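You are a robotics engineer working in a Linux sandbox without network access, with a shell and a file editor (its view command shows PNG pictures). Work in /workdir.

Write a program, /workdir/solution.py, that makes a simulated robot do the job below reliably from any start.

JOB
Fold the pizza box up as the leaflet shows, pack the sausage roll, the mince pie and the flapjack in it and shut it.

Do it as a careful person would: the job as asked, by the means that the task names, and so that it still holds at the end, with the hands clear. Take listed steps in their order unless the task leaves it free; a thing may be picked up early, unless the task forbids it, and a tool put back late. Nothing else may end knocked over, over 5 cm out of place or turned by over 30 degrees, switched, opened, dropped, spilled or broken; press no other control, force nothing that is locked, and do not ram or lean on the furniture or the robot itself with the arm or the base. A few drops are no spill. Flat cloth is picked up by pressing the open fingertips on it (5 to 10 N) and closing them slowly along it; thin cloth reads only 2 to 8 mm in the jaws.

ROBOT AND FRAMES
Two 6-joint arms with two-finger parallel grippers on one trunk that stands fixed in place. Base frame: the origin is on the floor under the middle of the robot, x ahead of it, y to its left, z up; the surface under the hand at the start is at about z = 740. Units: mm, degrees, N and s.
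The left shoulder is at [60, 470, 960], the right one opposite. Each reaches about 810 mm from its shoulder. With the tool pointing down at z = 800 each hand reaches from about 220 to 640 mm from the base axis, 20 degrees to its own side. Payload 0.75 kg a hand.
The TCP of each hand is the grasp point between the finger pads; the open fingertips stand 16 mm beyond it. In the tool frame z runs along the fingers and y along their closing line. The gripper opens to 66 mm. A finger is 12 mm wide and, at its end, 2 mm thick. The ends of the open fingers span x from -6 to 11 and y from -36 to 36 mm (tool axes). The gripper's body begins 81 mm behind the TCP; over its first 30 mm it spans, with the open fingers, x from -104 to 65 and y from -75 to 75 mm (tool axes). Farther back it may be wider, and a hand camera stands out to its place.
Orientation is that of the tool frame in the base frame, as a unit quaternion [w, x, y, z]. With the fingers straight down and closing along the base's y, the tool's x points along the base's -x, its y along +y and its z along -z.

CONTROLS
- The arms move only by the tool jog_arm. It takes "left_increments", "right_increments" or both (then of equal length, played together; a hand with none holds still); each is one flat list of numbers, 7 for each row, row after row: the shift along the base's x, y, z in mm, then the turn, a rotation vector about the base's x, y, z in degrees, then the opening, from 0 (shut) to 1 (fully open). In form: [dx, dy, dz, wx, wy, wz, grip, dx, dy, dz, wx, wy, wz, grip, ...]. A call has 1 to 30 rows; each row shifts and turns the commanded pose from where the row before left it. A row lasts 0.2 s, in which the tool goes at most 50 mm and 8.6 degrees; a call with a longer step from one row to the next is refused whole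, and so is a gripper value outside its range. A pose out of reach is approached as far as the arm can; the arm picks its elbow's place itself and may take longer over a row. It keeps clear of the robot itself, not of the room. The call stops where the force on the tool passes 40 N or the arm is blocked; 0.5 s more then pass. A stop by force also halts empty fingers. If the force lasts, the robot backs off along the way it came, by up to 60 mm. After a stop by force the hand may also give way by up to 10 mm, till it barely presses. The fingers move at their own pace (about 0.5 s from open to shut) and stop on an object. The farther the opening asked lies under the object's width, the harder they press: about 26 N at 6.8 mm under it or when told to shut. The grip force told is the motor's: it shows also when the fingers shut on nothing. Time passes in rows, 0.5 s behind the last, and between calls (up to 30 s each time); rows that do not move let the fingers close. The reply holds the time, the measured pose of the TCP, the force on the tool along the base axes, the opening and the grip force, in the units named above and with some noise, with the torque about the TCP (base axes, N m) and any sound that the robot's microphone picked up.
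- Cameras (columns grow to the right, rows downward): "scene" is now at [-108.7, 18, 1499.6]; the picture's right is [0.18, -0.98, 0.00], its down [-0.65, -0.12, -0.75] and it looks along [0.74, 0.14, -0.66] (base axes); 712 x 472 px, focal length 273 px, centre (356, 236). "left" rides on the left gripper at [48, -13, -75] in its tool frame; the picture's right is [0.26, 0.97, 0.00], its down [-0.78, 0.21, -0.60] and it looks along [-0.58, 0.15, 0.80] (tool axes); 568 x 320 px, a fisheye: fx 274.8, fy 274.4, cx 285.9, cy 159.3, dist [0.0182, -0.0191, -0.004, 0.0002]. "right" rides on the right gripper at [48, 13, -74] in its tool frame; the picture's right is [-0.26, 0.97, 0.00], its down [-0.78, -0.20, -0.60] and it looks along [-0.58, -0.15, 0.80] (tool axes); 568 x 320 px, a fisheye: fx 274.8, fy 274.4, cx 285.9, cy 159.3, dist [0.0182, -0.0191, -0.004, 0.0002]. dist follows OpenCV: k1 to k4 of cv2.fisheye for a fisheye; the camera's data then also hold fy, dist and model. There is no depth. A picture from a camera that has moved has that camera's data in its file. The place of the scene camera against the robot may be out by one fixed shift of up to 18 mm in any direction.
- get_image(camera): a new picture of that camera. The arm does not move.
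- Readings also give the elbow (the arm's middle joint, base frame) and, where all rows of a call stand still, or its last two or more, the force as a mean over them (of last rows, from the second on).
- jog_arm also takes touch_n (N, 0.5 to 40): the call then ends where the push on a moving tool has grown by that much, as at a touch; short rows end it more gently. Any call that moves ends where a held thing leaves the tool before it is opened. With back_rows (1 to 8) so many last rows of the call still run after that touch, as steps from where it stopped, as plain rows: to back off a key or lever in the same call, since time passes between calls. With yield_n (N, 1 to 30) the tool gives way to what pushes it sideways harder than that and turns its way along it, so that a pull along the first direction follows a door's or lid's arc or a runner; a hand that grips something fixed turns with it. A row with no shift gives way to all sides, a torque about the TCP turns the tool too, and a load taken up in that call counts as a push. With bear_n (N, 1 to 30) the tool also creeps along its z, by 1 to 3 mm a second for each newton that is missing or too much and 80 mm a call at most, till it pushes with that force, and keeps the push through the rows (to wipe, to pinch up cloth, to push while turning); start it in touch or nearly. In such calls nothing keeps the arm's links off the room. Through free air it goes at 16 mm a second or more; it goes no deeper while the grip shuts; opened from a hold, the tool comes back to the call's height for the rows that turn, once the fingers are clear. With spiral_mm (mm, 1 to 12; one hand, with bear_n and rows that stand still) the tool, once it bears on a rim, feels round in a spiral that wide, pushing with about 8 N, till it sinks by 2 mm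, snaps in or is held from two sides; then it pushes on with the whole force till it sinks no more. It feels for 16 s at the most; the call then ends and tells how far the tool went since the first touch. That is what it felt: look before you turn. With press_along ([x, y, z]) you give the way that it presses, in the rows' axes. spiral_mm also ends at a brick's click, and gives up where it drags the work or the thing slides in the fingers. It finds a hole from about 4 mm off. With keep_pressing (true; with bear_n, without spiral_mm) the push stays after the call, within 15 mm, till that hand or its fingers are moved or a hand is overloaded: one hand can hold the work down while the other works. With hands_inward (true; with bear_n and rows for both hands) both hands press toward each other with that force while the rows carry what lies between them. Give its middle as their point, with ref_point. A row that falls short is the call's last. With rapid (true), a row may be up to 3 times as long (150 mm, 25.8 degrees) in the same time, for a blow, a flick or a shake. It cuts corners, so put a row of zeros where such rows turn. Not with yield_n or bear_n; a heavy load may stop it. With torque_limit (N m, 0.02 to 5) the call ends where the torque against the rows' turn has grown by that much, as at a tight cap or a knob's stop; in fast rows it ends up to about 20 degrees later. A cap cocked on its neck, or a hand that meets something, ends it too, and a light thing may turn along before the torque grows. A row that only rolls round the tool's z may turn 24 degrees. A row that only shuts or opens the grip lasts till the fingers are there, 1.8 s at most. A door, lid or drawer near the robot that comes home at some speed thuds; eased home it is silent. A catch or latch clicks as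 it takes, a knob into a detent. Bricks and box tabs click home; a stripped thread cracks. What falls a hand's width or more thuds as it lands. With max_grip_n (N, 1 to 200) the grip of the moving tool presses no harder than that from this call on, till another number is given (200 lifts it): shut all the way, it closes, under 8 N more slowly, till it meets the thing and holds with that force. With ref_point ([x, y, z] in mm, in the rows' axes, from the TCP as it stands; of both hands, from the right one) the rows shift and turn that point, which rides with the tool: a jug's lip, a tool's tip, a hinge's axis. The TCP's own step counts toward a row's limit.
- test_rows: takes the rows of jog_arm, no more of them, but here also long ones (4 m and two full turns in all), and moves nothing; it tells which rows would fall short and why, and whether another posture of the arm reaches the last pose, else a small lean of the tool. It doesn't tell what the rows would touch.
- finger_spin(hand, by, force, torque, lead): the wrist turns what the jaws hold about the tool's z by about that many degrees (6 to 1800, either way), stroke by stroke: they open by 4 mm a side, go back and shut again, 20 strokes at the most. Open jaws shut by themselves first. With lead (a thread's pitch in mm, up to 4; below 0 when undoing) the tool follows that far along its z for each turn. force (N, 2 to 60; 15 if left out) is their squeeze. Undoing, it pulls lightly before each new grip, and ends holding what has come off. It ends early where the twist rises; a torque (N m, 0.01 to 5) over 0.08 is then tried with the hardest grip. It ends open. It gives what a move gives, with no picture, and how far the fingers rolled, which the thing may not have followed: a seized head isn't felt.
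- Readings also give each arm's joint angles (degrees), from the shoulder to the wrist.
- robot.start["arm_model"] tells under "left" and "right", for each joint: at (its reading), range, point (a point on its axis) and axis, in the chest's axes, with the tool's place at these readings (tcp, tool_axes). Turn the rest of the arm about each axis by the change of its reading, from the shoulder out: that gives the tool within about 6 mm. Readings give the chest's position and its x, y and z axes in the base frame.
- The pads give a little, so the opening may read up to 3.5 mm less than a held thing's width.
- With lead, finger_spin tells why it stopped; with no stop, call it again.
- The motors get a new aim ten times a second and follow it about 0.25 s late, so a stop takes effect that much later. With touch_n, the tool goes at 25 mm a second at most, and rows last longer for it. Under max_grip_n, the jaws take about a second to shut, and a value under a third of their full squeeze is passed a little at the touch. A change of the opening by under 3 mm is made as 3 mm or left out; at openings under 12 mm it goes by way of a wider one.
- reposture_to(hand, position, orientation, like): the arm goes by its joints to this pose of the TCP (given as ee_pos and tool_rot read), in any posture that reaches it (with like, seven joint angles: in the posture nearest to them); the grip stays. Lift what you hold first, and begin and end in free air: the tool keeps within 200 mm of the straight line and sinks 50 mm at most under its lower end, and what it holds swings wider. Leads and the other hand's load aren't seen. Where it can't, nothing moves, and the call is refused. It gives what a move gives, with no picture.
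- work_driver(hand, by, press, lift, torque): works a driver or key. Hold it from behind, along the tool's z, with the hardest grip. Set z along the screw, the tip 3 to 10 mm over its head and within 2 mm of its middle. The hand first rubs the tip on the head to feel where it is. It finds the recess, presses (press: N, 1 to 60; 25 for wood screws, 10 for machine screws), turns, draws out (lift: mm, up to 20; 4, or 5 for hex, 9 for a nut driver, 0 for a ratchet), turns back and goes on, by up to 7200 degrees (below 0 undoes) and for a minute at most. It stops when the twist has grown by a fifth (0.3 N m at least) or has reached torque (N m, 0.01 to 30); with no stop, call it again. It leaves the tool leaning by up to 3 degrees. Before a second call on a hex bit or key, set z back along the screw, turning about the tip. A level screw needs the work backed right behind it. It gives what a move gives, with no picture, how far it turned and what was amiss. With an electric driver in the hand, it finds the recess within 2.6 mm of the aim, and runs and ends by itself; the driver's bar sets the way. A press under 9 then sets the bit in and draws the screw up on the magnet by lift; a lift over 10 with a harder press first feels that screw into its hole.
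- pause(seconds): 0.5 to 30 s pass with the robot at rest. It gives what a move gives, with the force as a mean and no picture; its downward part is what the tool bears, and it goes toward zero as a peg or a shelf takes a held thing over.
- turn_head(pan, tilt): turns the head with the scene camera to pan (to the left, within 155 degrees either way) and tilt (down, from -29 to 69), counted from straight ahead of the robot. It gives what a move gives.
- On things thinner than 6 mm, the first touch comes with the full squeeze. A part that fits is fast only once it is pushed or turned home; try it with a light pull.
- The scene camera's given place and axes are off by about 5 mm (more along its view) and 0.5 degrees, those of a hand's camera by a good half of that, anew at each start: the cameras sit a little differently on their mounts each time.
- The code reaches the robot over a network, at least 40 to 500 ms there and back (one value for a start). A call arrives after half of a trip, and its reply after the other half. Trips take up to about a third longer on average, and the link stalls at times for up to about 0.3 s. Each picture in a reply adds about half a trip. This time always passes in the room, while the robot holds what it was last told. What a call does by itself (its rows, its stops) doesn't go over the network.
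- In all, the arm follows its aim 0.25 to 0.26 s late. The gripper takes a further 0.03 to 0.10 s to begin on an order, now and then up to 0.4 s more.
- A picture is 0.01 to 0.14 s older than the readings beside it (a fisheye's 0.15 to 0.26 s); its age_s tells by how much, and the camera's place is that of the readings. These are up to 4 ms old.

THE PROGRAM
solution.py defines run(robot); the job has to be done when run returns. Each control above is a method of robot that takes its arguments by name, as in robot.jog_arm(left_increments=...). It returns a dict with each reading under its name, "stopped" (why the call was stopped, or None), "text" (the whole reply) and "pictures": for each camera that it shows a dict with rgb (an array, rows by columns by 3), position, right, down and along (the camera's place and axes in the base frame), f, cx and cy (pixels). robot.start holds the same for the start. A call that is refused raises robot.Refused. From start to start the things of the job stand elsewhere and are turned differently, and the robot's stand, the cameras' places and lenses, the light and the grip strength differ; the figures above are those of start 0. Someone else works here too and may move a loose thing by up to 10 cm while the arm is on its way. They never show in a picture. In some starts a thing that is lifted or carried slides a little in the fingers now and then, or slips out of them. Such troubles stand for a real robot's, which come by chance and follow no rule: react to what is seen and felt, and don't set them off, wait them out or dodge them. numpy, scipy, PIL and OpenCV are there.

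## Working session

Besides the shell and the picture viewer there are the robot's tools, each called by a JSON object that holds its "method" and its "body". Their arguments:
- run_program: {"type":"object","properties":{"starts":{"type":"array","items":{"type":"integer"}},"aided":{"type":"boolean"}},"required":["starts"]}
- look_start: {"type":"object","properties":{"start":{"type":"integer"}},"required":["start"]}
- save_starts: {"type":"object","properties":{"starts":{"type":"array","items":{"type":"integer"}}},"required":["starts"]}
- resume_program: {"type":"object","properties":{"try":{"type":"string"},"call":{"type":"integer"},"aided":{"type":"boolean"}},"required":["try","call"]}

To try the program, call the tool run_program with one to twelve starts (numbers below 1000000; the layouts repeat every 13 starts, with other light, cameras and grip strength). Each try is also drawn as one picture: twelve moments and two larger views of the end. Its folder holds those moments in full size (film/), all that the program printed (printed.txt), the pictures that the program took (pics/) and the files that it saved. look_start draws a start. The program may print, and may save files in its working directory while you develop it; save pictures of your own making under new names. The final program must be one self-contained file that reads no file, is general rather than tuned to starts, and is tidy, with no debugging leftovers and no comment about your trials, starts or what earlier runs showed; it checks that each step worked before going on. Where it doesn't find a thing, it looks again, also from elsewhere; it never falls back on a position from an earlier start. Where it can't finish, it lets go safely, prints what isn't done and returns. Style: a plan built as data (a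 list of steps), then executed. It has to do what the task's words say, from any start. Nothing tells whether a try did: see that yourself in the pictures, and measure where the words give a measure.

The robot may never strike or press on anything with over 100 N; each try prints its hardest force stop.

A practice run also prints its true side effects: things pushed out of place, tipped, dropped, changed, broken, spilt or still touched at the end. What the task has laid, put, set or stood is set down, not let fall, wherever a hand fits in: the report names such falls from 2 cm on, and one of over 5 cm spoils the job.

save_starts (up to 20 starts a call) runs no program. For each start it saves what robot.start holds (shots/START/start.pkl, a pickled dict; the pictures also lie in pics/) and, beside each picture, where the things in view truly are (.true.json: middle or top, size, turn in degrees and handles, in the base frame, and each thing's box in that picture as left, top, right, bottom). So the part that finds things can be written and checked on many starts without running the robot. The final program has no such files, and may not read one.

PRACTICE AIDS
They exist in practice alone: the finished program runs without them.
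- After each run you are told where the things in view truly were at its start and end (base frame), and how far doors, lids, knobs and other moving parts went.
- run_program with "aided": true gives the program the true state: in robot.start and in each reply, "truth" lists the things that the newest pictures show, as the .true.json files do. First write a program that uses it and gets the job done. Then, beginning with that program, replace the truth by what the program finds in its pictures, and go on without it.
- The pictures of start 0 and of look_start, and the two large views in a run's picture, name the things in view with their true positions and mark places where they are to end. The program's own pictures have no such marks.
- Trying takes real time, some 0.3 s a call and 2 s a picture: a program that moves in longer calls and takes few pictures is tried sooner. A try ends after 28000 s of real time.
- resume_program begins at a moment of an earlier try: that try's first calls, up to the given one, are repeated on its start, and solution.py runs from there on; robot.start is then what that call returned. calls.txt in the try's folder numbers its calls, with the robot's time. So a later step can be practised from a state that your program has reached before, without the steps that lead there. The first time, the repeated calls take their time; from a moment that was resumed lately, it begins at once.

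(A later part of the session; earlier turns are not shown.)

{"method": "run_program", "body": {"starts": [28,40,41,42,43,44,45,46,47,48], "aided": true}}

```text
start 28: the program ran to its end; ended at 470 s after 310 calls; force stops 0; side effects: none; picture: runs/074_start28/film.png
truly, at the start (base frame, mm): pizza box middle [429.0, -110.0, 742.0], turned -159.0 degrees; sausage roll middle [474.0, 226.0, 759.0], turned -10.0 degrees; pizza box inside top [430.0, -112.0, 743.0], turned -159.0 degrees; mince pie middle [495.0, 308.0, 759.0], turned -14.0 degrees; flapjack middle [516.0, 391.0, 757.0], turned -19.0 degrees; pizza box right front ear middle [292.0, -42.0, 742.0], turned to 0.0 degrees (shut 90.0, open 0.0); pizza box front wall middle [391.0, -8.0, 742.0], turned to -0.0 degrees (shut 90.0, open 0.0); pizza box wall top middle [381.0, 16.0, 742.0], turned to 0.0 degrees (shut 90.0, open 0.0); pizza box right side middle [331.0, -147.0, 742.0], turned to -0.0 degrees (shut 90.0, open 0.0); pizza box inner wall middle [373.0, 40.0, 742.0], turned to 0.0 degrees (shut 90.0, open 0.0); slate board middle [495.0, 308.0, 744.0], turned -14.0 degrees; pizza box left front ear middle [487.0, 31.0, 742.0], turned to 0.0 degrees (shut 90.0, open 0.0); pizza box right back ear middle [370.0, -248.0, 742.0], turned to -0.0 degrees (shut 90.0, open 0.0); pizza box left side middle [526.0, -74.0, 742.0], turned to -0.0 degrees (shut 90.0, open 0.0); pizza box back wall middle [467.0, -212.0, 742.0], turned to -0.0 degrees (shut 90.0, open 0.0); pizza box left back ear middle [564.0, -175.0, 742.0], turned to -0.0 degrees (shut 90.0, open 0.0)
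truly, at the end (base frame, mm): pizza box middle [385.0, -52.0, 741.0], turned -179.0 degrees; sausage roll middle [420.0, -80.0, 754.0], turned -89.0 degrees; pizza box inside top [385.0, -53.0, 743.0], turned -179.0 degrees; mince pie middle [386.0, -13.0, 754.0], turned -114.0 degrees; flapjack middle [355.0, -82.0, 752.0], turned -89.0 degrees; pizza box inner wall middle [382.0, 109.0, 742.0], turned to -0.0 degrees (shut 90.0, open 0.0); pizza box lid middle [389.0, -265.0, 741.0], turned to -0.0 degrees (shut 90.0, open 0.0); pizza box back wall middle [387.0, -161.0, 741.0], turned to 0.0 degrees (shut 90.0, open 0.0); pizza box wall top middle [383.0, 83.0, 742.0], turned to 0.0 degrees (shut 90.0, open 0.0); pizza box front wall middle [383.0, 58.0, 742.0], turned to 0.0 degrees (shut 90.0, open 0.0); pizza box left lid wing middle [484.0, -266.0, 742.0], turned to 0.0 degrees (shut 90.0, open 0.0); pizza box right lid wing middle [295.0, -270.0, 742.0], turned to 0.0 degrees (shut 90.0, open 0.0); pizza box left back ear middle [491.0, -158.0, 742.0], turned to 0.0 degrees (shut 90.0, open 0.0); pizza box right back ear middle [283.0, -162.0, 742.0], turned to 0.1 degrees (shut 90.0, open 0.0); pizza box left front ear middle [487.0, 62.0, 742.0], turned to 0.0 degrees (shut 90.0, open 0.0); pizza box right front ear middle [279.0, 58.0, 742.0], turned to 0.0 degrees (shut 90.0, open 0.0)
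truly, parts that move: pizza box right front ear turns from 90 (shut) to 0 (open) degrees: 0 at the start, 0 to 0 on the way, 0 at the end; pizza box front wall turns from 90 (shut) to 0 (open) degrees: -0 at the start, -0 to -0 on the way, 0 at the end; pizza box wall top turns from 90 (shut) to 0 (open) degrees: 0 at the start, 0 to 0 on the way, 0 at the end; pizza box right side turns from 90 (shut) to 0 (open) degrees: -0 at the start, -0 to -0 on the way, 0 at the end; pizza box inner wall turns from 90 (shut) to 0 (open) degrees: 0 at the start, 0 to 0 on the way, -0 at the end; pizza box left front ear turns from 90 (shut) to 0 (open) degrees: 0 at the start, 0 to 0 on the way, 0 at the end; pizza box right back ear turns from 90 (shut) to 0 (open) degrees: -0 at the start, -0 to 0.1 on the way, 0.1 at the end; pizza box left side turns from 90 (shut) to 0 (open) degrees: -0 at the start, -0 to -0 on the way, 0 at the end
1 1 1 1 1 1 1 1 1

start 40: the program ran to its end; ended at 400 s after 292 calls; force stops 0; side effects: none; picture: runs/074_start40/film.png
truly, at the start (base frame, mm): pizza box middle [425.0, -111.0, 742.0], turned 171.0 degrees; sausage roll middle [477.0, 233.0, 759.0], turned 33.0 degrees; pizza box inside top [425.0, -113.0, 743.0], turned 171.0 degrees; mince pie middle [436.0, 308.0, 759.0], turned 29.0 degrees; flapjack middle [395.0, 382.0, 757.0], turned 24.0 degrees; pizza box right side middle [322.0, -95.0, 742.0], turned to -0.0 degrees (shut 90.0, open 0.0); slate board middle [436.0, 308.0, 744.0], turned 29.0 degrees; pizza box right front ear middle [340.0, 16.0, 742.0], turned to 0.0 degrees (shut 90.0, open 0.0); pizza box front wall middle [443.0, -4.0, 742.0], turned to -0.0 degrees (shut 90.0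, open 0.0); pizza box wall top middle [447.0, 22.0, 742.0], turned to 0.0 degrees (shut 90.0, open 0.0); pizza box right back ear middle [305.0, -202.0, 742.0], turned to -0.0 degrees (shut 90.0, open 0.0); pizza box inner wall middle [451.0, 47.0, 742.0], turned to 0.0 degrees (shut 90.0, open 0.0); pizza box back wall middle [408.0, -219.0, 742.0], turned to -0.0 degrees (shut 90.0, open 0.0); pizza box left side middle [528.0, -128.0, 742.0], turned to -0.0 degrees (shut 90.0, open 0.0); pizza box left front ear middle [546.0, -18.0, 742.0], turned to 0.0 degrees (shut 90.0, open 0.0); pizza box left back ear middle [510.0, -235.0, 742.0], turned to -0.0 degrees (shut 90.0, open 0.0)
truly, at the end (base frame, mm): pizza box middle [394.0, -54.0, 741.0], turned 179.0 degrees; sausage roll middle [422.0, -82.0, 754.0], turned -91.0 degrees; pizza box inside top [394.0, -55.0, 743.0], turned 179.0 degrees; mince pie middle [394.0, -17.0, 754.0], turned -77.0 degrees; flapjack middle [359.0, -80.0, 752.0], turned -91.0 degrees; pizza box inner wall middle [398.0, 107.0, 742.0], turned to 0.0 degrees (shut 90.0, open 0.0); pizza box back wall middle [391.0, -163.0, 741.0], turned to 0.0 degrees (shut 90.0, open 0.0); pizza box lid middle [389.0, -267.0, 741.0], turned to -0.0 degrees (shut 90.0, open 0.0); pizza box wall top middle [397.0, 82.0, 742.0], turned to 0.0 degrees (shut 90.0, open 0.0); pizza box front wall middle [396.0, 56.0, 742.0], turned to 0.0 degrees (shut 90.0, open 0.0); pizza box left lid wing middle [483.0, -272.0, 742.0], turned to 0.1 degrees (shut 90.0, open 0.0); pizza box right lid wing middle [294.0, -268.0, 742.0], turned to 0.0 degrees (shut 90.0, open 0.0); pizza box left back ear middle [495.0, -165.0, 742.0], turned to 0.0 degrees (shut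 90.0, open 0.0); pizza box right back ear middle [287.0, -160.0, 742.0], turned to 0.0 degrees (shut 90.0, open 0.0); pizza box left front ear middle [500.0, 56.0, 742.0], turned to 0.1 degrees (shut 90.0, open 0.0); pizza box right front ear middle [292.0, 61.0, 742.0], turned to 0.0 degrees (shut 90.0, open 0.0)
truly, parts that move: pizza box right side turns from 90 (shut) to 0 (open) degrees: -0 at the start, -0 to -0 on the way, 0 at the end; pizza box right front ear turns from 90 (shut) to 0 (open) degrees: 0 at the start, 0 to 0 on the way, 0 at the end; pizza box front wall turns from 90 (shut) to 0 (open) degrees: -0 at the start, -0 to -0 on the way, 0 at the end; pizza box wall top turns from 90 (shut) to 0 (open) degrees: 0 at the start, 0 to 0 on the way, 0 at the end; pizza box right back ear turns from 90 (shut) to 0 (open) degrees: -0 at the start, -0 to -0 on the way, 0 at the end; pizza box inner wall turns from 90 (shut) to 0 (open) degrees: 0 at the start, 0 to 0 on the way, 0 at the end; pizza box back wall turns from 90 (shut) to 0 (open) degrees: -0 at the start, -0 to -0 on the way, 0 at the end; pizza box left side turns from 90 (shut) to 0 (open) degrees: -0 at the start, -0 to -0 on the way, 0 at the end
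1 1 1 1 1 1 1 1 1

start 41: the program ran to its end; ended at 538 s after 370 calls; force stops 0; side effects: none; picture: runs/074_start41/film.png
truly, at the start (base frame, mm): pizza box middle [429.0, -110.0, 742.0], turned -159.0 degrees; sausage roll middle [474.0, 226.0, 759.0], turned -10.0 degrees; pizza box inside top [430.0, -112.0, 743.0], turned -159.0 degrees; mince pie middle [495.0, 309.0, 759.0], turned -14.0 degrees; flapjack middle [515.0, 391.0, 757.0], turned -19.0 degrees; pizza box right side middle [331.0, -147.0, 742.0], turned to -0.0 degrees (shut 90.0, open 0.0); pizza box right front ear middle [292.0, -42.0, 742.0], turned to 0.0 degrees (shut 90.0, open 0.0); pizza box front wall middle [391.0, -8.0, 742.0], turned to -0.0 degrees (shut 90.0, open 0.0); pizza box wall top middle [381.0, 17.0, 742.0], turned to 0.0 degrees (shut 90.0, open 0.0); pizza box inner wall middle [373.0, 40.0, 742.0], turned to 0.0 degrees (shut 90.0, open 0.0); pizza box right back ear middle [370.0, -248.0, 742.0], turned to -0.0 degrees (shut 90.0, open 0.0); pizza box back wall middle [467.0, -212.0, 742.0], turned to -0.0 degrees (shut 90.0, open 0.0); pizza box left side middle [527.0, -73.0, 742.0], turned to -0.0 degrees (shut 90.0, open 0.0); pizza box left front ear middle [487.0, 31.0, 742.0], turned to 0.0 degrees (shut 90.0, open 0.0); slate board middle [495.0, 309.0, 744.0], turned -14.0 degrees; pizza box left back ear middle [564.0, -175.0, 742.0], turned to -0.0 degrees (shut 90.0, open 0.0)
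truly, at the end (base frame, mm): pizza box middle [382.0, -53.0, 741.0], turned -177.0 degrees; sausage roll middle [416.0, -78.0, 754.0], turned -87.0 degrees; pizza box inside top [382.0, -55.0, 743.0], turned -177.0 degrees; mince pie middle [379.0, -17.0, 754.0], turned -110.0 degrees; flapjack middle [351.0, -84.0, 752.0], turned -87.0 degrees; pizza box lid middle [393.0, -266.0, 741.0], turned to -0.0 degrees (shut 90.0, open 0.0); pizza box inner wall middle [374.0, 108.0, 742.0], turned to 0.0 degrees (shut 90.0, open 0.0); pizza box back wall middle [388.0, -162.0, 741.0], turned to 0.0 degrees (shut 90.0, open 0.0); pizza box wall top middle [375.0, 82.0, 742.0], turned to 0.0 degrees (shut 90.0, open 0.0); pizza box front wall middle [376.0, 56.0, 742.0], turned to 0.0 degrees (shut 90.0, open 0.0); pizza box right lid wing middle [299.0, -274.0, 742.0], turned to 0.0 degrees (shut 90.0, open 0.0); pizza box left lid wing middle [487.0, -264.0, 742.0], turned to 0.1 degrees (shut 90.0, open 0.0); pizza box right back ear middle [284.0, -167.0, 742.0], turned to 0.1 degrees (shut 90.0, open 0.0); pizza box left back ear middle [491.0, -156.0, 742.0], turned to 0.0 degrees (shut 90.0, open 0.0); pizza box left front ear middle [480.0, 64.0, 742.0], turned to 0.0 degrees (shut 90.0, open 0.0); pizza box right front ear middle [272.0, 53.0, 742.0], turned to 0.0 degrees (shut 90.0, open 0.0)
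truly, parts that move: pizza box right side turns from 90 (shut) to 0 (open) degrees: -0 at the start, -0 to -0 on the way, 0 at the end; pizza box right front ear turns from 90 (shut) to 0 (open) degrees: 0 at the start, 0 to 0 on the way, 0 at the end; pizza box front wall turns from 90 (shut) to 0 (open) degrees: -0 at the start, -0 to -0 on the way, 0 at the end; pizza box wall top turns from 90 (shut) to 0 (open) degrees: 0 at the start, 0 to 0 on the way, 0 at the end; pizza box inner wall turns from 90 (shut) to 0 (open) degrees: 0 at the start, 0 to 0 on the way, 0 at the end; pizza box right back ear turns from 90 (shut) to 0 (open) degrees: -0 at the start, -0 to 0.1 on the way, 0.1 at the end; pizza box back wall turns from 90 (shut) to 0 (open) degrees: -0 at the start, -0 to -0 on the way, 0 at the end; pizza box left side turns from 90 (shut) to 0 (open) degrees: -0 at the start, -0 to 0.2 on the way, 0.2 at the end
1 1 1 1 1 1 2 1 1

start 42: the program ran to its end; ended at 407 s after 311 calls; force stops 0; side effects: none; picture: runs/074_start42/film.png
truly, at the start (base frame, mm): pizza box middle [439.0, -10.0, 742.0], turned 174.0 degrees; sausage roll middle [294.0, 258.0, 759.0], turned -70.0 degrees; pizza box inside top [439.0, -12.0, 743.0], turned 174.0 degrees; mince pie middle [376.0, 281.0, 759.0], turned -74.0 degrees; flapjack middle [457.0, 305.0, 757.0], turned -79.0 degrees; pizza box right side middle [335.0, 0.0, 742.0], turned to -0.0 degrees (shut 90.0, open 0.0); pizza box right back ear middle [324.0, -108.0, 742.0], turned to -0.0 degrees (shut 90.0, open 0.0); pizza box right front ear middle [347.0, 111.0, 742.0], turned to 0.0 degrees (shut 90.0, open 0.0); pizza box back wall middle [428.0, -119.0, 742.0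], turned to -0.0 degrees (shut 90.0, open 0.0); slate board middle [376.0, 281.0, 744.0], turned -74.0 degrees; pizza box right lid wing middle [323.0, -216.0, 741.0], turned to 0.0 degrees (shut 90.0, open 0.0); pizza box front wall middle [450.0, 98.0, 742.0], turned to -0.0 degrees (shut 90.0, open 0.0); pizza box wall top middle [453.0, 124.0, 742.0], turned to 0.0 degrees (shut 90.0, open 0.0); pizza box inner wall middle [456.0, 149.0, 742.0], turned to 0.0 degrees (shut 90.0, open 0.0); pizza box lid middle [417.0, -223.0, 741.0], turned to 0.0 degrees (shut 90.0, open 0.0); pizza box left side middle [543.0, -21.0, 742.0], turned to -0.0 degrees (shut 90.0, open 0.0)
truly, at the end (base frame, mm): pizza box middle [379.0, -61.0, 741.0], turned 179.0 degrees; sausage roll middle [409.0, -87.0, 754.0], turned -90.0 degrees; pizza box inside top [378.0, -63.0, 743.0], turned 179.0 degrees; mince pie middle [380.0, -24.0, 754.0], turned -167.0 degrees; flapjack middle [347.0, -88.0, 752.0], turned -91.0 degrees; pizza box inner wall middle [381.0, 99.0, 742.0], turned to -0.0 degrees (shut 90.0, open 0.0); pizza box wall top middle [381.0, 74.0, 742.0], turned to 0.0 degrees (shut 90.0, open 0.0); pizza box lid middle [375.0, -275.0, 741.0], turned to -0.0 degrees (shut 90.0, open 0.0); pizza box back wall middle [377.0, -171.0, 741.0], turned to 0.0 degrees (shut 90.0, open 0.0); pizza box front wall middle [380.0, 48.0, 742.0], turned to 0.0 degrees (shut 90.0, open 0.0); pizza box left lid wing middle [469.0, -279.0, 742.0], turned to 0.0 degrees (shut 90.0, open 0.0); pizza box right lid wing middle [281.0, -276.0, 742.0], turned to 0.0 degrees (shut 90.0, open 0.0); pizza box left back ear middle [481.0, -172.0, 742.0], turned to 0.0 degrees (shut 90.0, open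 0.0); pizza box right back ear middle [273.0, -168.0, 742.0], turned to 0.0 degrees (shut 90.0, open 0.0); pizza box left front ear middle [484.0, 49.0, 742.0], turned to 0.0 degrees (shut 90.0, open 0.0); pizza box right front ear middle [276.0, 52.0, 742.0], turned to 0.0 degrees (shut 90.0, open 0.0)
truly, parts that move: pizza box right side turns from 90 (shut) to 0 (open) degrees: -0 at the start, -0 to -0 on the way, 0 at the end; pizza box right back ear turns from 90 (shut) to 0 (open) degrees: -0 at the start, -0 to -0 on the way, 0 at the end; pizza box right front ear turns from 90 (shut) to 0 (open) degrees: 0 at the start, 0 to 0 on the way, 0 at the end; pizza box back wall turns from 90 (shut) to 0 (open) degrees: -0 at the start, -0 to -0 on the way, 0 at the end; pizza box right lid wing turns from 90 (shut) to 0 (open) degrees: 0 at the start, 0 to 0 on the way, 0 at the end; pizza box front wall turns from 90 (shut) to 0 (open) degrees: -0 at the start, -0 to -0 on the way, 0 at the end; pizza box wall top turns from 90 (shut) to 0 (open) degrees: 0 at the start, 0 to 0 on the way, 0 at the end; pizza box inner wall turns from 90 (shut) to 0 (open) degrees: 0 at the start, 0 to 0 on the way, -0 at the end
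1 1 1 1 1 1 1 1 1

start 43: the program ran to its end; ended at 507 s after 387 calls; force stops 0; side effects: none; picture: runs/074_start43/film.png
truly, at the start (base frame, mm): pizza box middle [397.0, -62.0, 742.0], turned 180.0 degrees; sausage roll middle [317.0, 378.0, 759.0], turned -167.0 degrees; pizza box inside top [397.0, -63.0, 743.0], turned 180.0 degrees; mince pie middle [330.0, 294.0, 759.0], turned -171.0 degrees; flapjack middle [343.0, 210.0, 757.0], turned -176.0 degrees; pizza box right front ear middle [294.0, 51.0, 742.0], turned to 0.0 degrees (shut 90.0, open 0.0); pizza box right side middle [293.0, -61.0, 742.0], turned to -0.0 degrees (shut 90.0, open 0.0); pizza box front wall middle [398.0, 48.0, 742.0], turned to -0.0 degrees (shut 90.0, open 0.0); pizza box wall top middle [398.0, 74.0, 742.0], turned to 0.0 degrees (shut 90.0, open 0.0); pizza box inner wall middle [398.0, 99.0, 742.0], turned to 0.0 degrees (shut 90.0, open 0.0); slate board middle [330.0, 294.0, 744.0], turned -171.0 degrees; pizza box right back ear middle [293.0, -170.0, 742.0], turned to -0.0 degrees (shut 90.0, open 0.0); pizza box back wall middle [397.0, -171.0, 742.0], turned to -0.0 degrees (shut 90.0, open 0.0); pizza box left front ear middle [502.0, 49.0, 742.0], turned to 0.0 degrees (shut 90.0, open 0.0); pizza box left side middle [501.0, -62.0, 742.0], turned to -0.0 degrees (shut 90.0, open 0.0); pizza box left back ear middle [501.0, -171.0, 742.0], turned to -0.0 degrees (shut 90.0, open 0.0)
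truly, at the end (base frame, mm): pizza box middle [390.0, -59.0, 741.0], turned 180.0 degrees; sausage roll middle [419.0, -85.0, 754.0], turned 90.0 degrees; pizza box inside top [390.0, -61.0, 743.0], turned 180.0 degrees; mince pie middle [387.0, -18.0, 754.0], turned 133.0 degrees; flapjack middle [357.0, -89.0, 752.0], turned 89.0 degrees; pizza box inner wall middle [391.0, 102.0, 742.0], turned to -0.0 degrees (shut 90.0, open 0.0); pizza box lid middle [389.0, -272.0, 741.0], turned to -0.0 degrees (shut 90.0, open 0.0); pizza box back wall middle [389.0, -168.0, 741.0], turned to 0.0 degrees (shut 90.0, open 0.0); pizza box wall top middle [391.0, 76.0, 742.0], turned to 0.0 degrees (shut 90.0, open 0.0); pizza box front wall middle [391.0, 50.0, 742.0], turned to 0.0 degrees (shut 90.0, open 0.0); pizza box right lid wing middle [294.0, -274.0, 742.0], turned to 0.0 degrees (shut 90.0, open 0.0); pizza box left lid wing middle [483.0, -276.0, 742.0], turned to 0.0 degrees (shut 90.0, open 0.0); pizza box right back ear middle [286.0, -167.0, 742.0], turned to 0.0 degrees (shut 90.0, open 0.0); pizza box left back ear middle [493.0, -168.0, 742.0], turned to 0.0 degrees (shut 90.0, open 0.0); pizza box left front ear middle [495.0, 52.0, 742.0], turned to 0.0 degrees (shut 90.0, open 0.0); pizza box right front ear middle [287.0, 54.0, 742.0], turned to 0.0 degrees (shut 90.0, open 0.0)
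truly, parts that move: pizza box right front ear turns from 90 (shut) to 0 (open) degrees: 0 at the start, 0 to 0 on the way, 0 at the end; pizza box right side turns from 90 (shut) to 0 (open) degrees: -0 at the start, -0 to -0 on the way, 0 at the end; pizza box front wall turns from 90 (shut) to 0 (open) degrees: -0 at the start, -0 to -0 on the way, 0 at the end; pizza box wall top turns from 90 (shut) to 0 (open) degrees: 0 at the start, 0 to 0 on the way, 0 at the end; pizza box inner wall turns from 90 (shut) to 0 (open) degrees: 0 at the start, 0 to 0 on the way, -0 at the end; pizza box right back ear turns from 90 (shut) to 0 (open) degrees: -0 at the start, -0 to -0 on the way, 0 at the end; pizza box back wall turns from 90 (shut) to 0 (open) degrees: -0 at the start, -0 to -0 on the way, 0 at the end; pizza box left front ear turns from 90 (shut) to 0 (open) degrees: 0 at the start, 0 to 0 on the way, 0 at the end
1 1 1 1 1 1 2 4X 1

start 44: the program ran to its end; ended at 436 s after 339 calls; force stops 0; side effects: none; picture: runs/074_start44/film.png
truly, at the start (base frame, mm): pizza box middle [440.0, 51.0, 742.0], turned -172.0 degrees; sausage roll middle [279.0, 337.0, 759.0], turned -79.0 degrees; pizza box inside top [441.0, 49.0, 743.0], turned -172.0 degrees; mince pie middle [364.0, 347.0, 759.0], turned -83.0 degrees; flapjack middle [448.0, 358.0, 757.0], turned -88.0 degrees; pizza box right side middle [337.0, 35.0, 742.0], turned to -0.0 degrees (shut 90.0, open 0.0); pizza box right front ear middle [321.0, 146.0, 742.0], turned to -0.0 degrees (shut 90.0, open 0.0); pizza box right back ear middle [353.0, -72.0, 742.0], turned to -0.0 degrees (shut 90.0, open 0.0); pizza box front wall middle [424.0, 159.0, 742.0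], turned to -0.0 degrees (shut 90.0, open 0.0); pizza box wall top middle [421.0, 184.0, 742.0], turned to 0.0 degrees (shut 90.0, open 0.0); pizza box back wall middle [456.0, -58.0, 742.0], turned to -0.0 degrees (shut 90.0, open 0.0); pizza box inner wall middle [417.0, 209.0, 742.0], turned to 0.0 degrees (shut 90.0, open 0.0); pizza box right lid wing middle [379.0, -177.0, 741.0], turned to 0.0 degrees (shut 90.0, open 0.0); pizza box left side middle [543.0, 66.0, 742.0], turned to -0.0 degrees (shut 90.0, open 0.0); pizza box left front ear middle [527.0, 176.0, 742.0], turned to -0.0 degrees (shut 90.0, open 0.0); slate board middle [364.0, 347.0, 744.0], turned -83.0 degrees
truly, at the end (base frame, mm): pizza box middle [371.0, -52.0, 741.0], turned -179.0 degrees; sausage roll middle [405.0, -78.0, 754.0], turned -89.0 degrees; pizza box inside top [371.0, -53.0, 743.0], turned -179.0 degrees; mince pie middle [370.0, -14.0, 754.0], turned -150.0 degrees; flapjack middle [341.0, -80.0, 752.0], turned -89.0 degrees; pizza box inner wall middle [369.0, 109.0, 742.0], turned to 0.0 degrees (shut 90.0, open 0.0); pizza box lid middle [374.0, -265.0, 741.0], turned to -0.0 degrees (shut 90.0, open 0.0); pizza box back wall middle [373.0, -161.0, 741.0], turned to 0.0 degrees (shut 90.0, open 0.0); pizza box wall top middle [369.0, 84.0, 742.0], turned to 0.0 degrees (shut 90.0, open 0.0); pizza box front wall middle [370.0, 58.0, 742.0], turned to 0.0 degrees (shut 90.0, open 0.0); pizza box left lid wing middle [468.0, -267.0, 742.0], turned to 0.0 degrees (shut 90.0, open 0.0); pizza box right lid wing middle [280.0, -269.0, 742.0], turned to 0.0 degrees (shut 90.0, open 0.0); pizza box left back ear middle [477.0, -159.0, 742.0], turned to 0.0 degrees (shut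 90.0, open 0.0); pizza box right back ear middle [269.0, -162.0, 742.0], turned to 0.0 degrees (shut 90.0, open 0.0); pizza box left front ear middle [474.0, 62.0, 742.0], turned to 0.0 degrees (shut 90.0, open 0.0); pizza box right front ear middle [266.0, 59.0, 742.0], turned to 0.0 degrees (shut 90.0, open 0.0)
truly, parts that move: pizza box right side turns from 90 (shut) to 0 (open) degrees: -0 at the start, -0 to -0 on the way, 0 at the end; pizza box right front ear turns from 90 (shut) to 0 (open) degrees: -0 at the start, -0 to -0 on the way, 0 at the end; pizza box right back ear turns from 90 (shut) to 0 (open) degrees: -0 at the start, -0 to -0 on the way, 0 at the end; pizza box front wall turns from 90 (shut) to 0 (open) degrees: -0 at the start, -0 to -0 on the way, 0 at the end; pizza box wall top turns from 90 (shut) to 0 (open) degrees: 0 at the start, 0 to 0 on the way, 0 at the end; pizza box back wall turns from 90 (shut) to 0 (open) degrees: -0 at the start, -0 to -0 on the way, 0 at the end; pizza box inner wall turns from 90 (shut) to 0 (open) degrees: 0 at the start, 0 to 0 on the way, 0 at the end; pizza box right lid wing turns from 90 (shut) to 0 (open) degrees: 0 at the start, 0 to 0 on the way, 0 at the end
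1 1 1 1 1 1 1 4X 1

start 45: the program ran to its end; ended at 446 s after 314 calls; force stops 0; side effects: none; picture: runs/074_start45/film.png
truly, at the start (base frame, mm): pizza box middle [453.0, -45.0, 742.0], turned -166.0 degrees; sausage roll middle [341.0, 336.0, 759.0], turned -112.0 degrees; pizza box inside top [453.0, -47.0, 743.0], turned -166.0 degrees; mince pie middle [417.0, 298.0, 759.0], turned -116.0 degrees; flapjack middle [493.0, 260.0, 757.0], turned -121.0 degrees; slate board middle [417.0, 298.0, 744.0], turned -116.0 degrees; pizza box right side middle [352.0, -70.0, 742.0], turned to -0.0 degrees (shut 90.0, open 0.0); pizza box right front ear middle [326.0, 39.0, 742.0], turned to 0.0 degrees (shut 90.0, open 0.0); pizza box right back ear middle [377.0, -175.0, 742.0], turned to -0.0 degrees (shut 90.0, open 0.0); pizza box front wall middle [427.0, 61.0, 742.0], turned to -0.0 degrees (shut 90.0, open 0.0); pizza box inner wall middle [415.0, 111.0, 742.0], turned to 0.0 degrees (shut 90.0, open 0.0); pizza box wall top middle [421.0, 86.0, 742.0], turned to 0.0 degrees (shut 90.0, open 0.0); pizza box back wall middle [479.0, -151.0, 742.0], turned to -0.0 degrees (shut 90.0, open 0.0); pizza box left front ear middle [528.0, 88.0, 742.0], turned to 0.0 degrees (shut 90.0, open 0.0); pizza box right lid wing middle [412.0, -278.0, 741.0], turned to 0.0 degrees (shut 90.0, open 0.0); pizza box left side middle [554.0, -21.0, 742.0], turned to -0.0 degrees (shut 90.0, open 0.0)
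truly, at the end (base frame, mm): pizza box middle [377.0, -59.0, 741.0], turned -178.0 degrees; sausage roll middle [408.0, -83.0, 754.0], turned -88.0 degrees; pizza box inside top [377.0, -60.0, 743.0], turned -178.0 degrees; mince pie middle [376.0, -21.0, 754.0], turned 151.0 degrees; flapjack middle [344.0, -89.0, 752.0], turned 91.0 degrees; pizza box inner wall middle [373.0, 102.0, 742.0], turned to 0.0 degrees (shut 90.0, open 0.0); pizza box lid middle [383.0, -272.0, 741.0], turned to 0.0 degrees (shut 90.0, open 0.0); pizza box wall top middle [373.0, 77.0, 742.0], turned to 0.0 degrees (shut 90.0, open 0.0); pizza box back wall middle [380.0, -168.0, 741.0], turned to -0.0 degrees (shut 90.0, open 0.0); pizza box front wall middle [374.0, 51.0, 742.0], turned to 0.0 degrees (shut 90.0, open 0.0); pizza box left lid wing middle [477.0, -272.0, 742.0], turned to 0.0 degrees (shut 90.0, open 0.0); pizza box right lid wing middle [288.0, -277.0, 742.0], turned to 0.0 degrees (shut 90.0, open 0.0); pizza box left back ear middle [484.0, -164.0, 742.0], turned to 0.0 degrees (shut 90.0, open 0.0); pizza box right back ear middle [276.0, -170.0, 742.0], turned to 0.0 degrees (shut 90.0, open 0.0); pizza box left front ear middle [478.0, 56.0, 742.0], turned to 0.0 degrees (shut 90.0, open 0.0); pizza box right front ear middle [270.0, 50.0, 742.0], turned to 0.0 degrees (shut 90.0, open 0.0)
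truly, parts that move: pizza box right side turns from 90 (shut) to 0 (open) degrees: -0 at the start, -0 to -0 on the way, 0 at the end; pizza box right front ear turns from 90 (shut) to 0 (open) degrees: 0 at the start, 0 to 0 on the way, 0 at the end; pizza box right back ear turns from 90 (shut) to 0 (open) degrees: -0 at the start, -0 to -0 on the way, 0 at the end; pizza box front wall turns from 90 (shut) to 0 (open) degrees: -0 at the start, -0 to -0 on the way, 0 at the end; pizza box inner wall turns from 90 (shut) to 0 (open) degrees: 0 at the start, 0 to 0 on the way, 0 at the end; pizza box wall top turns from 90 (shut) to 0 (open) degrees: 0 at the start, 0 to 0 on the way, 0 at the end; pizza box back wall turns from 90 (shut) to 0 (open) degrees: -0 at the start, -0 to 0.1 on the way, -0 at the end; pizza box left front ear turns from 90 (shut) to 0 (open) degrees: 0 at the start, 0 to 0 on the way, 0 at the end
1 1 1 1 1 1 1 1 1

start 46: the program ran to its end; ended at 609 s after 333 calls; force stops 0; side effects: none; picture: runs/074_start46/film.png
truly, at the start (base frame, mm): pizza box middle [468.0, -74.0, 742.0], turned -173.0 degrees; sausage roll middle [401.0, 244.0, 759.0], turned -16.0 degrees; pizza box inside top [468.0, -76.0, 743.0], turned -173.0 degrees; mince pie middle [431.0, 324.0, 759.0], turned -20.0 degrees; flapjack middle [460.0, 404.0, 757.0], turned -25.0 degrees; pizza box right side middle [365.0, -87.0, 742.0], turned to -0.0 degrees (shut 90.0, open 0.0); pizza box right front ear middle [351.0, 24.0, 742.0], turned to -0.0 degrees (shut 90.0, open 0.0); slate board middle [431.0, 324.0, 744.0], turned -20.0 degrees; pizza box front wall middle [454.0, 35.0, 742.0], turned to -0.0 degrees (shut 90.0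, open 0.0); pizza box right back ear middle [378.0, -195.0, 742.0], turned to -0.0 degrees (shut 90.0, open 0.0); pizza box wall top middle [451.0, 60.0, 742.0], turned to 0.0 degrees (shut 90.0, open 0.0); pizza box inner wall middle [448.0, 86.0, 742.0], turned to 0.0 degrees (shut 90.0, open 0.0); pizza box back wall middle [482.0, -182.0, 742.0], turned to -0.0 degrees (shut 90.0, open 0.0); pizza box left side middle [571.0, -61.0, 742.0], turned to -0.0 degrees (shut 90.0, open 0.0); pizza box left front ear middle [557.0, 50.0, 742.0], turned to -0.0 degrees (shut 90.0, open 0.0); pizza box right lid wing middle [401.0, -300.0, 741.0], turned to 0.0 degrees (shut 90.0, open 0.0)
truly, at the end (base frame, mm): pizza box middle [385.0, -53.0, 741.0], turned -177.0 degrees; sausage roll middle [422.0, -80.0, 754.0], turned -86.0 degrees; pizza box inside top [385.0, -55.0, 743.0], turned -177.0 degrees; mince pie middle [382.0, -16.0, 754.0], turned -117.0 degrees; flapjack middle [356.0, -84.0, 752.0], turned -87.0 degrees; pizza box lid middle [396.0, -266.0, 742.0], turned to -0.0 degrees (shut 90.0, open 0.0); pizza box back wall middle [391.0, -162.0, 741.0], turned to 0.0 degrees (shut 90.0, open 0.0); pizza box inner wall middle [377.0, 107.0, 742.0], turned to -0.0 degrees (shut 90.0, open 0.0); pizza box wall top middle [378.0, 82.0, 742.0], turned to 0.0 degrees (shut 90.0, open 0.0); pizza box front wall middle [379.0, 56.0, 742.0], turned to 0.0 degrees (shut 90.0, open 0.0); pizza box right lid wing middle [302.0, -274.0, 742.0], turned to 0.0 degrees (shut 90.0, open 0.0); pizza box left lid wing middle [491.0, -264.0, 742.0], turned to 0.1 degrees (shut 90.0, open 0.0); pizza box right back ear middle [287.0, -167.0, 742.0], turned to 0.0 degrees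 (shut 90.0, open 0.0); pizza box left back ear middle [495.0, -156.0, 742.0], turned to 0.0 degrees (shut 90.0, open 0.0); pizza box left front ear middle [483.0, 64.0, 742.0], turned to 0.0 degrees (shut 90.0, open 0.0); pizza box right front ear middle [275.0, 53.0, 742.0], turned to 0.0 degrees (shut 90.0, open 0.0)
truly, parts that move: pizza box right side turns from 90 (shut) to 0 (open) degrees: -0 at the start, -0 to -0 on the way, 0 at the end; pizza box right front ear turns from 90 (shut) to 0 (open) degrees: -0 at the start, -0 to -0 on the way, 0 at the end; pizza box front wall turns from 90 (shut) to 0 (open) degrees: -0 at the start, -0 to -0 on the way, 0 at the end; pizza box right back ear turns from 90 (shut) to 0 (open) degrees: -0 at the start, -0 to -0 on the way, 0 at the end; pizza box wall top turns from 90 (shut) to 0 (open) degrees: 0 at the start, 0 to 0 on the way, 0 at the end; pizza box inner wall turns from 90 (shut) to 0 (open) degrees: 0 at the start, 0 to 0 on the way, -0 at the end; pizza box back wall turns from 90 (shut) to 0 (open) degrees: -0 at the start, -0 to -0 on the way, 0 at the end; pizza box left side turns from 90 (shut) to 0 (open) degrees: -0 at the start, -0 to -0 on the way, 0 at the end
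1 1 1 1 1 1 2 1 1

start 47: the program ran to its end; ended at 739 s after 490 calls; force stops 0; side effects: none; picture: runs/074_start47/film.png
truly, at the start (base frame, mm): pizza box middle [351.0, 0.0, 742.0], turned -171.0 degrees; sausage roll middle [274.0, 274.0, 759.0], turned -73.0 degrees; pizza box inside top [351.0, -1.0, 743.0], turned -171.0 degrees; mince pie middle [357.0, 294.0, 759.0], turned -77.0 degrees; flapjack middle [440.0, 313.0, 757.0], turned -82.0 degrees; pizza box right side middle [248.0, -15.0, 742.0], turned to -0.0 degrees (shut 90.0, open 0.0); pizza box right front ear middle [231.0, 95.0, 742.0], turned to 0.0 degrees (shut 90.0, open 0.0); pizza box front wall middle [335.0, 108.0, 742.0], turned to -0.0 degrees (shut 90.0, open 0.0); pizza box right back ear middle [264.0, -123.0, 742.0], turned to -0.0 degrees (shut 90.0, open 0.0); pizza box back wall middle [367.0, -108.0, 742.0], turned to -0.0 degrees (shut 90.0, open 0.0); pizza box wall top middle [331.0, 134.0, 742.0], turned to 0.0 degrees (shut 90.0, open 0.0); pizza box left side middle [454.0, 16.0, 742.0], turned to -0.0 degrees (shut 90.0, open 0.0); pizza box inner wall middle [327.0, 159.0, 742.0], turned to 0.0 degrees (shut 90.0, open 0.0); pizza box left front ear middle [437.0, 126.0, 742.0], turned to 0.0 degrees (shut 90.0, open 0.0); pizza box left back ear middle [470.0, -92.0, 742.0], turned to -0.0 degrees (shut 90.0, open 0.0); slate board middle [357.0, 294.0, 744.0], turned -77.0 degrees
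truly, at the end (base frame, mm): pizza box middle [388.0, -54.0, 741.0], turned -179.0 degrees; sausage roll middle [357.0, -89.0, 773.0], turned -89.0 degrees; pizza box inside top [388.0, -56.0, 743.0], turned -179.0 degrees; mince pie middle [385.0, -16.0, 754.0], turned -134.0 degrees; flapjack middle [353.0, -84.0, 752.0], turned -89.0 degrees; pizza box inner wall middle [384.0, 107.0, 742.0], turned to 0.0 degrees (shut 90.0, open 0.0); pizza box lid middle [393.0, -267.0, 742.0], turned to -0.0 degrees (shut 90.0, open 0.0); pizza box back wall middle [391.0, -163.0, 742.0], turned to 0.0 degrees (shut 90.0, open 0.0); pizza box wall top middle [385.0, 81.0, 742.0], turned to 0.0 degrees (shut 90.0, open 0.0); pizza box front wall middle [386.0, 55.0, 742.0], turned to 0.0 degrees (shut 90.0, open 0.0); pizza box left lid wing middle [488.0, -268.0, 742.0], turned to 0.0 degrees (shut 90.0, open 0.0); pizza box right lid wing middle [299.0, -272.0, 742.0], turned to 0.0 degrees (shut 90.0, open 0.0); pizza box left back ear middle [495.0, -160.0, 742.0], turned to 0.0 degrees (shut 90.0, open 0.0); pizza box right back ear middle [287.0, -165.0, 742.0], turned to 0.0 degrees (shut 90.0, open 0.0); pizza box left front ear middle [489.0, 60.0, 742.0], turned to 0.0 degrees (shut 90.0, open 0.0); pizza box right front ear middle [281.0, 55.0, 742.0], turned to 0.0 degrees (shut 90.0, open 0.0)
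truly, parts that move: pizza box right side turns from 90 (shut) to 0 (open) degrees: -0 at the start, -0 to -0 on the way, 0 at the end; pizza box right front ear turns from 90 (shut) to 0 (open) degrees: 0 at the start, 0 to 0 on the way, 0 at the end; pizza box front wall turns from 90 (shut) to 0 (open) degrees: -0 at the start, -0 to -0 on the way, 0 at the end; pizza box right back ear turns from 90 (shut) to 0 (open) degrees: -0 at the start, -0 to -0 on the way, 0 at the end; pizza box back wall turns from 90 (shut) to 0 (open) degrees: -0 at the start, -0 to 0.1 on the way, 0 at the end; pizza box wall top turns from 90 (shut) to 0 (open) degrees: 0 at the start, 0 to 0 on the way, 0 at the end; pizza box left side turns from 90 (shut) to 0 (open) degrees: -0 at the start, -0 to -0 on the way, 0 at the end; pizza box inner wall turns from 90 (shut) to 0 (open) degrees: 0 at the start, 0 to 0 on the way, 0 at the end
1 1 1 1 1 1 1 4X 4X

start 48: the program ran to its end; ended at 533 s after 352 calls; force stops 0; side effects: none; picture: runs/074_start48/film.png
truly, at the start (base frame, mm): pizza box middle [412.0, -22.0, 742.0], turned 172.0 degrees; sausage roll middle [339.0, 256.0, 759.0], turned -85.0 degrees; pizza box inside top [412.0, -24.0, 743.0], turned 172.0 degrees; mince pie middle [424.0, 258.0, 759.0], turned -89.0 degrees; flapjack middle [509.0, 260.0, 757.0], turned -94.0 degrees; slate board middle [424.0, 258.0, 744.0], turned -89.0 degrees; pizza box right side middle [309.0, -8.0, 742.0], turned to -0.0 degrees (shut 90.0, open 0.0); pizza box right back ear middle [295.0, -115.0, 742.0], turned to -0.0 degrees (shut 90.0, open 0.0); pizza box back wall middle [397.0, -130.0, 742.0], turned to -0.0 degrees (shut 90.0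, open 0.0); pizza box inner wall middle [435.0, 137.0, 742.0], turned to 0.0 degrees (shut 90.0, open 0.0); pizza box right front ear middle [325.0, 103.0, 742.0], turned to -0.0 degrees (shut 90.0, open 0.0); pizza box right lid wing middle [289.0, -223.0, 741.0], turned to 0.0 degrees (shut 90.0, open 0.0); pizza box wall top middle [431.0, 112.0, 742.0], turned to 0.0 degrees (shut 90.0, open 0.0); pizza box front wall middle [428.0, 86.0, 742.0], turned to -0.0 degrees (shut 90.0, open 0.0); pizza box lid middle [383.0, -233.0, 741.0], turned to 0.0 degrees (shut 90.0, open 0.0); pizza box left side middle [516.0, -37.0, 742.0], turned to -0.0 degrees (shut 90.0, open 0.0)
truly, at the end (base frame, mm): pizza box middle [378.0, -57.0, 741.0], turned 178.0 degrees; sausage roll middle [412.0, -84.0, 754.0], turned -91.0 degrees; pizza box inside top [378.0, -58.0, 743.0], turned 178.0 degrees; mince pie middle [380.0, -19.0, 754.0], turned 172.0 degrees; flapjack middle [343.0, -83.0, 752.0], turned -92.0 degrees; pizza box inner wall middle [385.0, 104.0, 742.0], turned to -0.0 degrees (shut 90.0, open 0.0); pizza box lid middle [369.0, -270.0, 741.0], turned to -0.0 degrees (shut 90.0, open 0.0); pizza box back wall middle [374.0, -166.0, 741.0], turned to 0.0 degrees (shut 90.0, open 0.0); pizza box wall top middle [384.0, 78.0, 742.0], turned to 0.0 degrees (shut 90.0, open 0.0); pizza box front wall middle [383.0, 52.0, 742.0], turned to 0.0 degrees (shut 90.0, open 0.0); pizza box right lid wing middle [275.0, -269.0, 742.0], turned to 0.0 degrees (shut 90.0, open 0.0); pizza box left lid wing middle [464.0, -277.0, 742.0], turned to 0.0 degrees (shut 90.0, open 0.0); pizza box right back ear middle [270.0, -161.0, 742.0], turned to 0.0 degrees (shut 90.0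, open 0.0); pizza box left back ear middle [478.0, -170.0, 742.0], turned to 0.0 degrees (shut 90.0, open 0.0); slate board middle [424.0, 258.0, 744.0], turned -89.0 degrees; pizza box left front ear middle [487.0, 51.0, 742.0], turned to 0.0 degrees (shut 90.0, open 0.0)
truly, parts that move: pizza box right side turns from 90 (shut) to 0 (open) degrees: -0 at the start, -0 to -0 on the way, 0 at the end; pizza box right back ear turns from 90 (shut) to 0 (open) degrees: -0 at the start, -0 to -0 on the way, 0 at the end; pizza box back wall turns from 90 (shut) to 0 (open) degrees: -0 at the start, -0 to -0 on the way, 0 at the end; pizza box inner wall turns from 90 (shut) to 0 (open) degrees: 0 at the start, 0 to 0 on the way, -0 at the end; pizza box right front ear turns from 90 (shut) to 0 (open) degrees: -0 at the start, -0 to -0 on the way, 0 at the end; pizza box right lid wing turns from 90 (shut) to 0 (open) degrees: 0 at the start, 0 to 0 on the way, 0 at the end; pizza box wall top turns from 90 (shut) to 0 (open) degrees: 0 at the start, 0 to 0 on the way, 0 at the end; pizza box front wall turns from 90 (shut) to 0 (open) degrees: -0 at the start, -0 to -0 on the way, 0 at the end
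1 1 1 1 1 1 2 1 1
```

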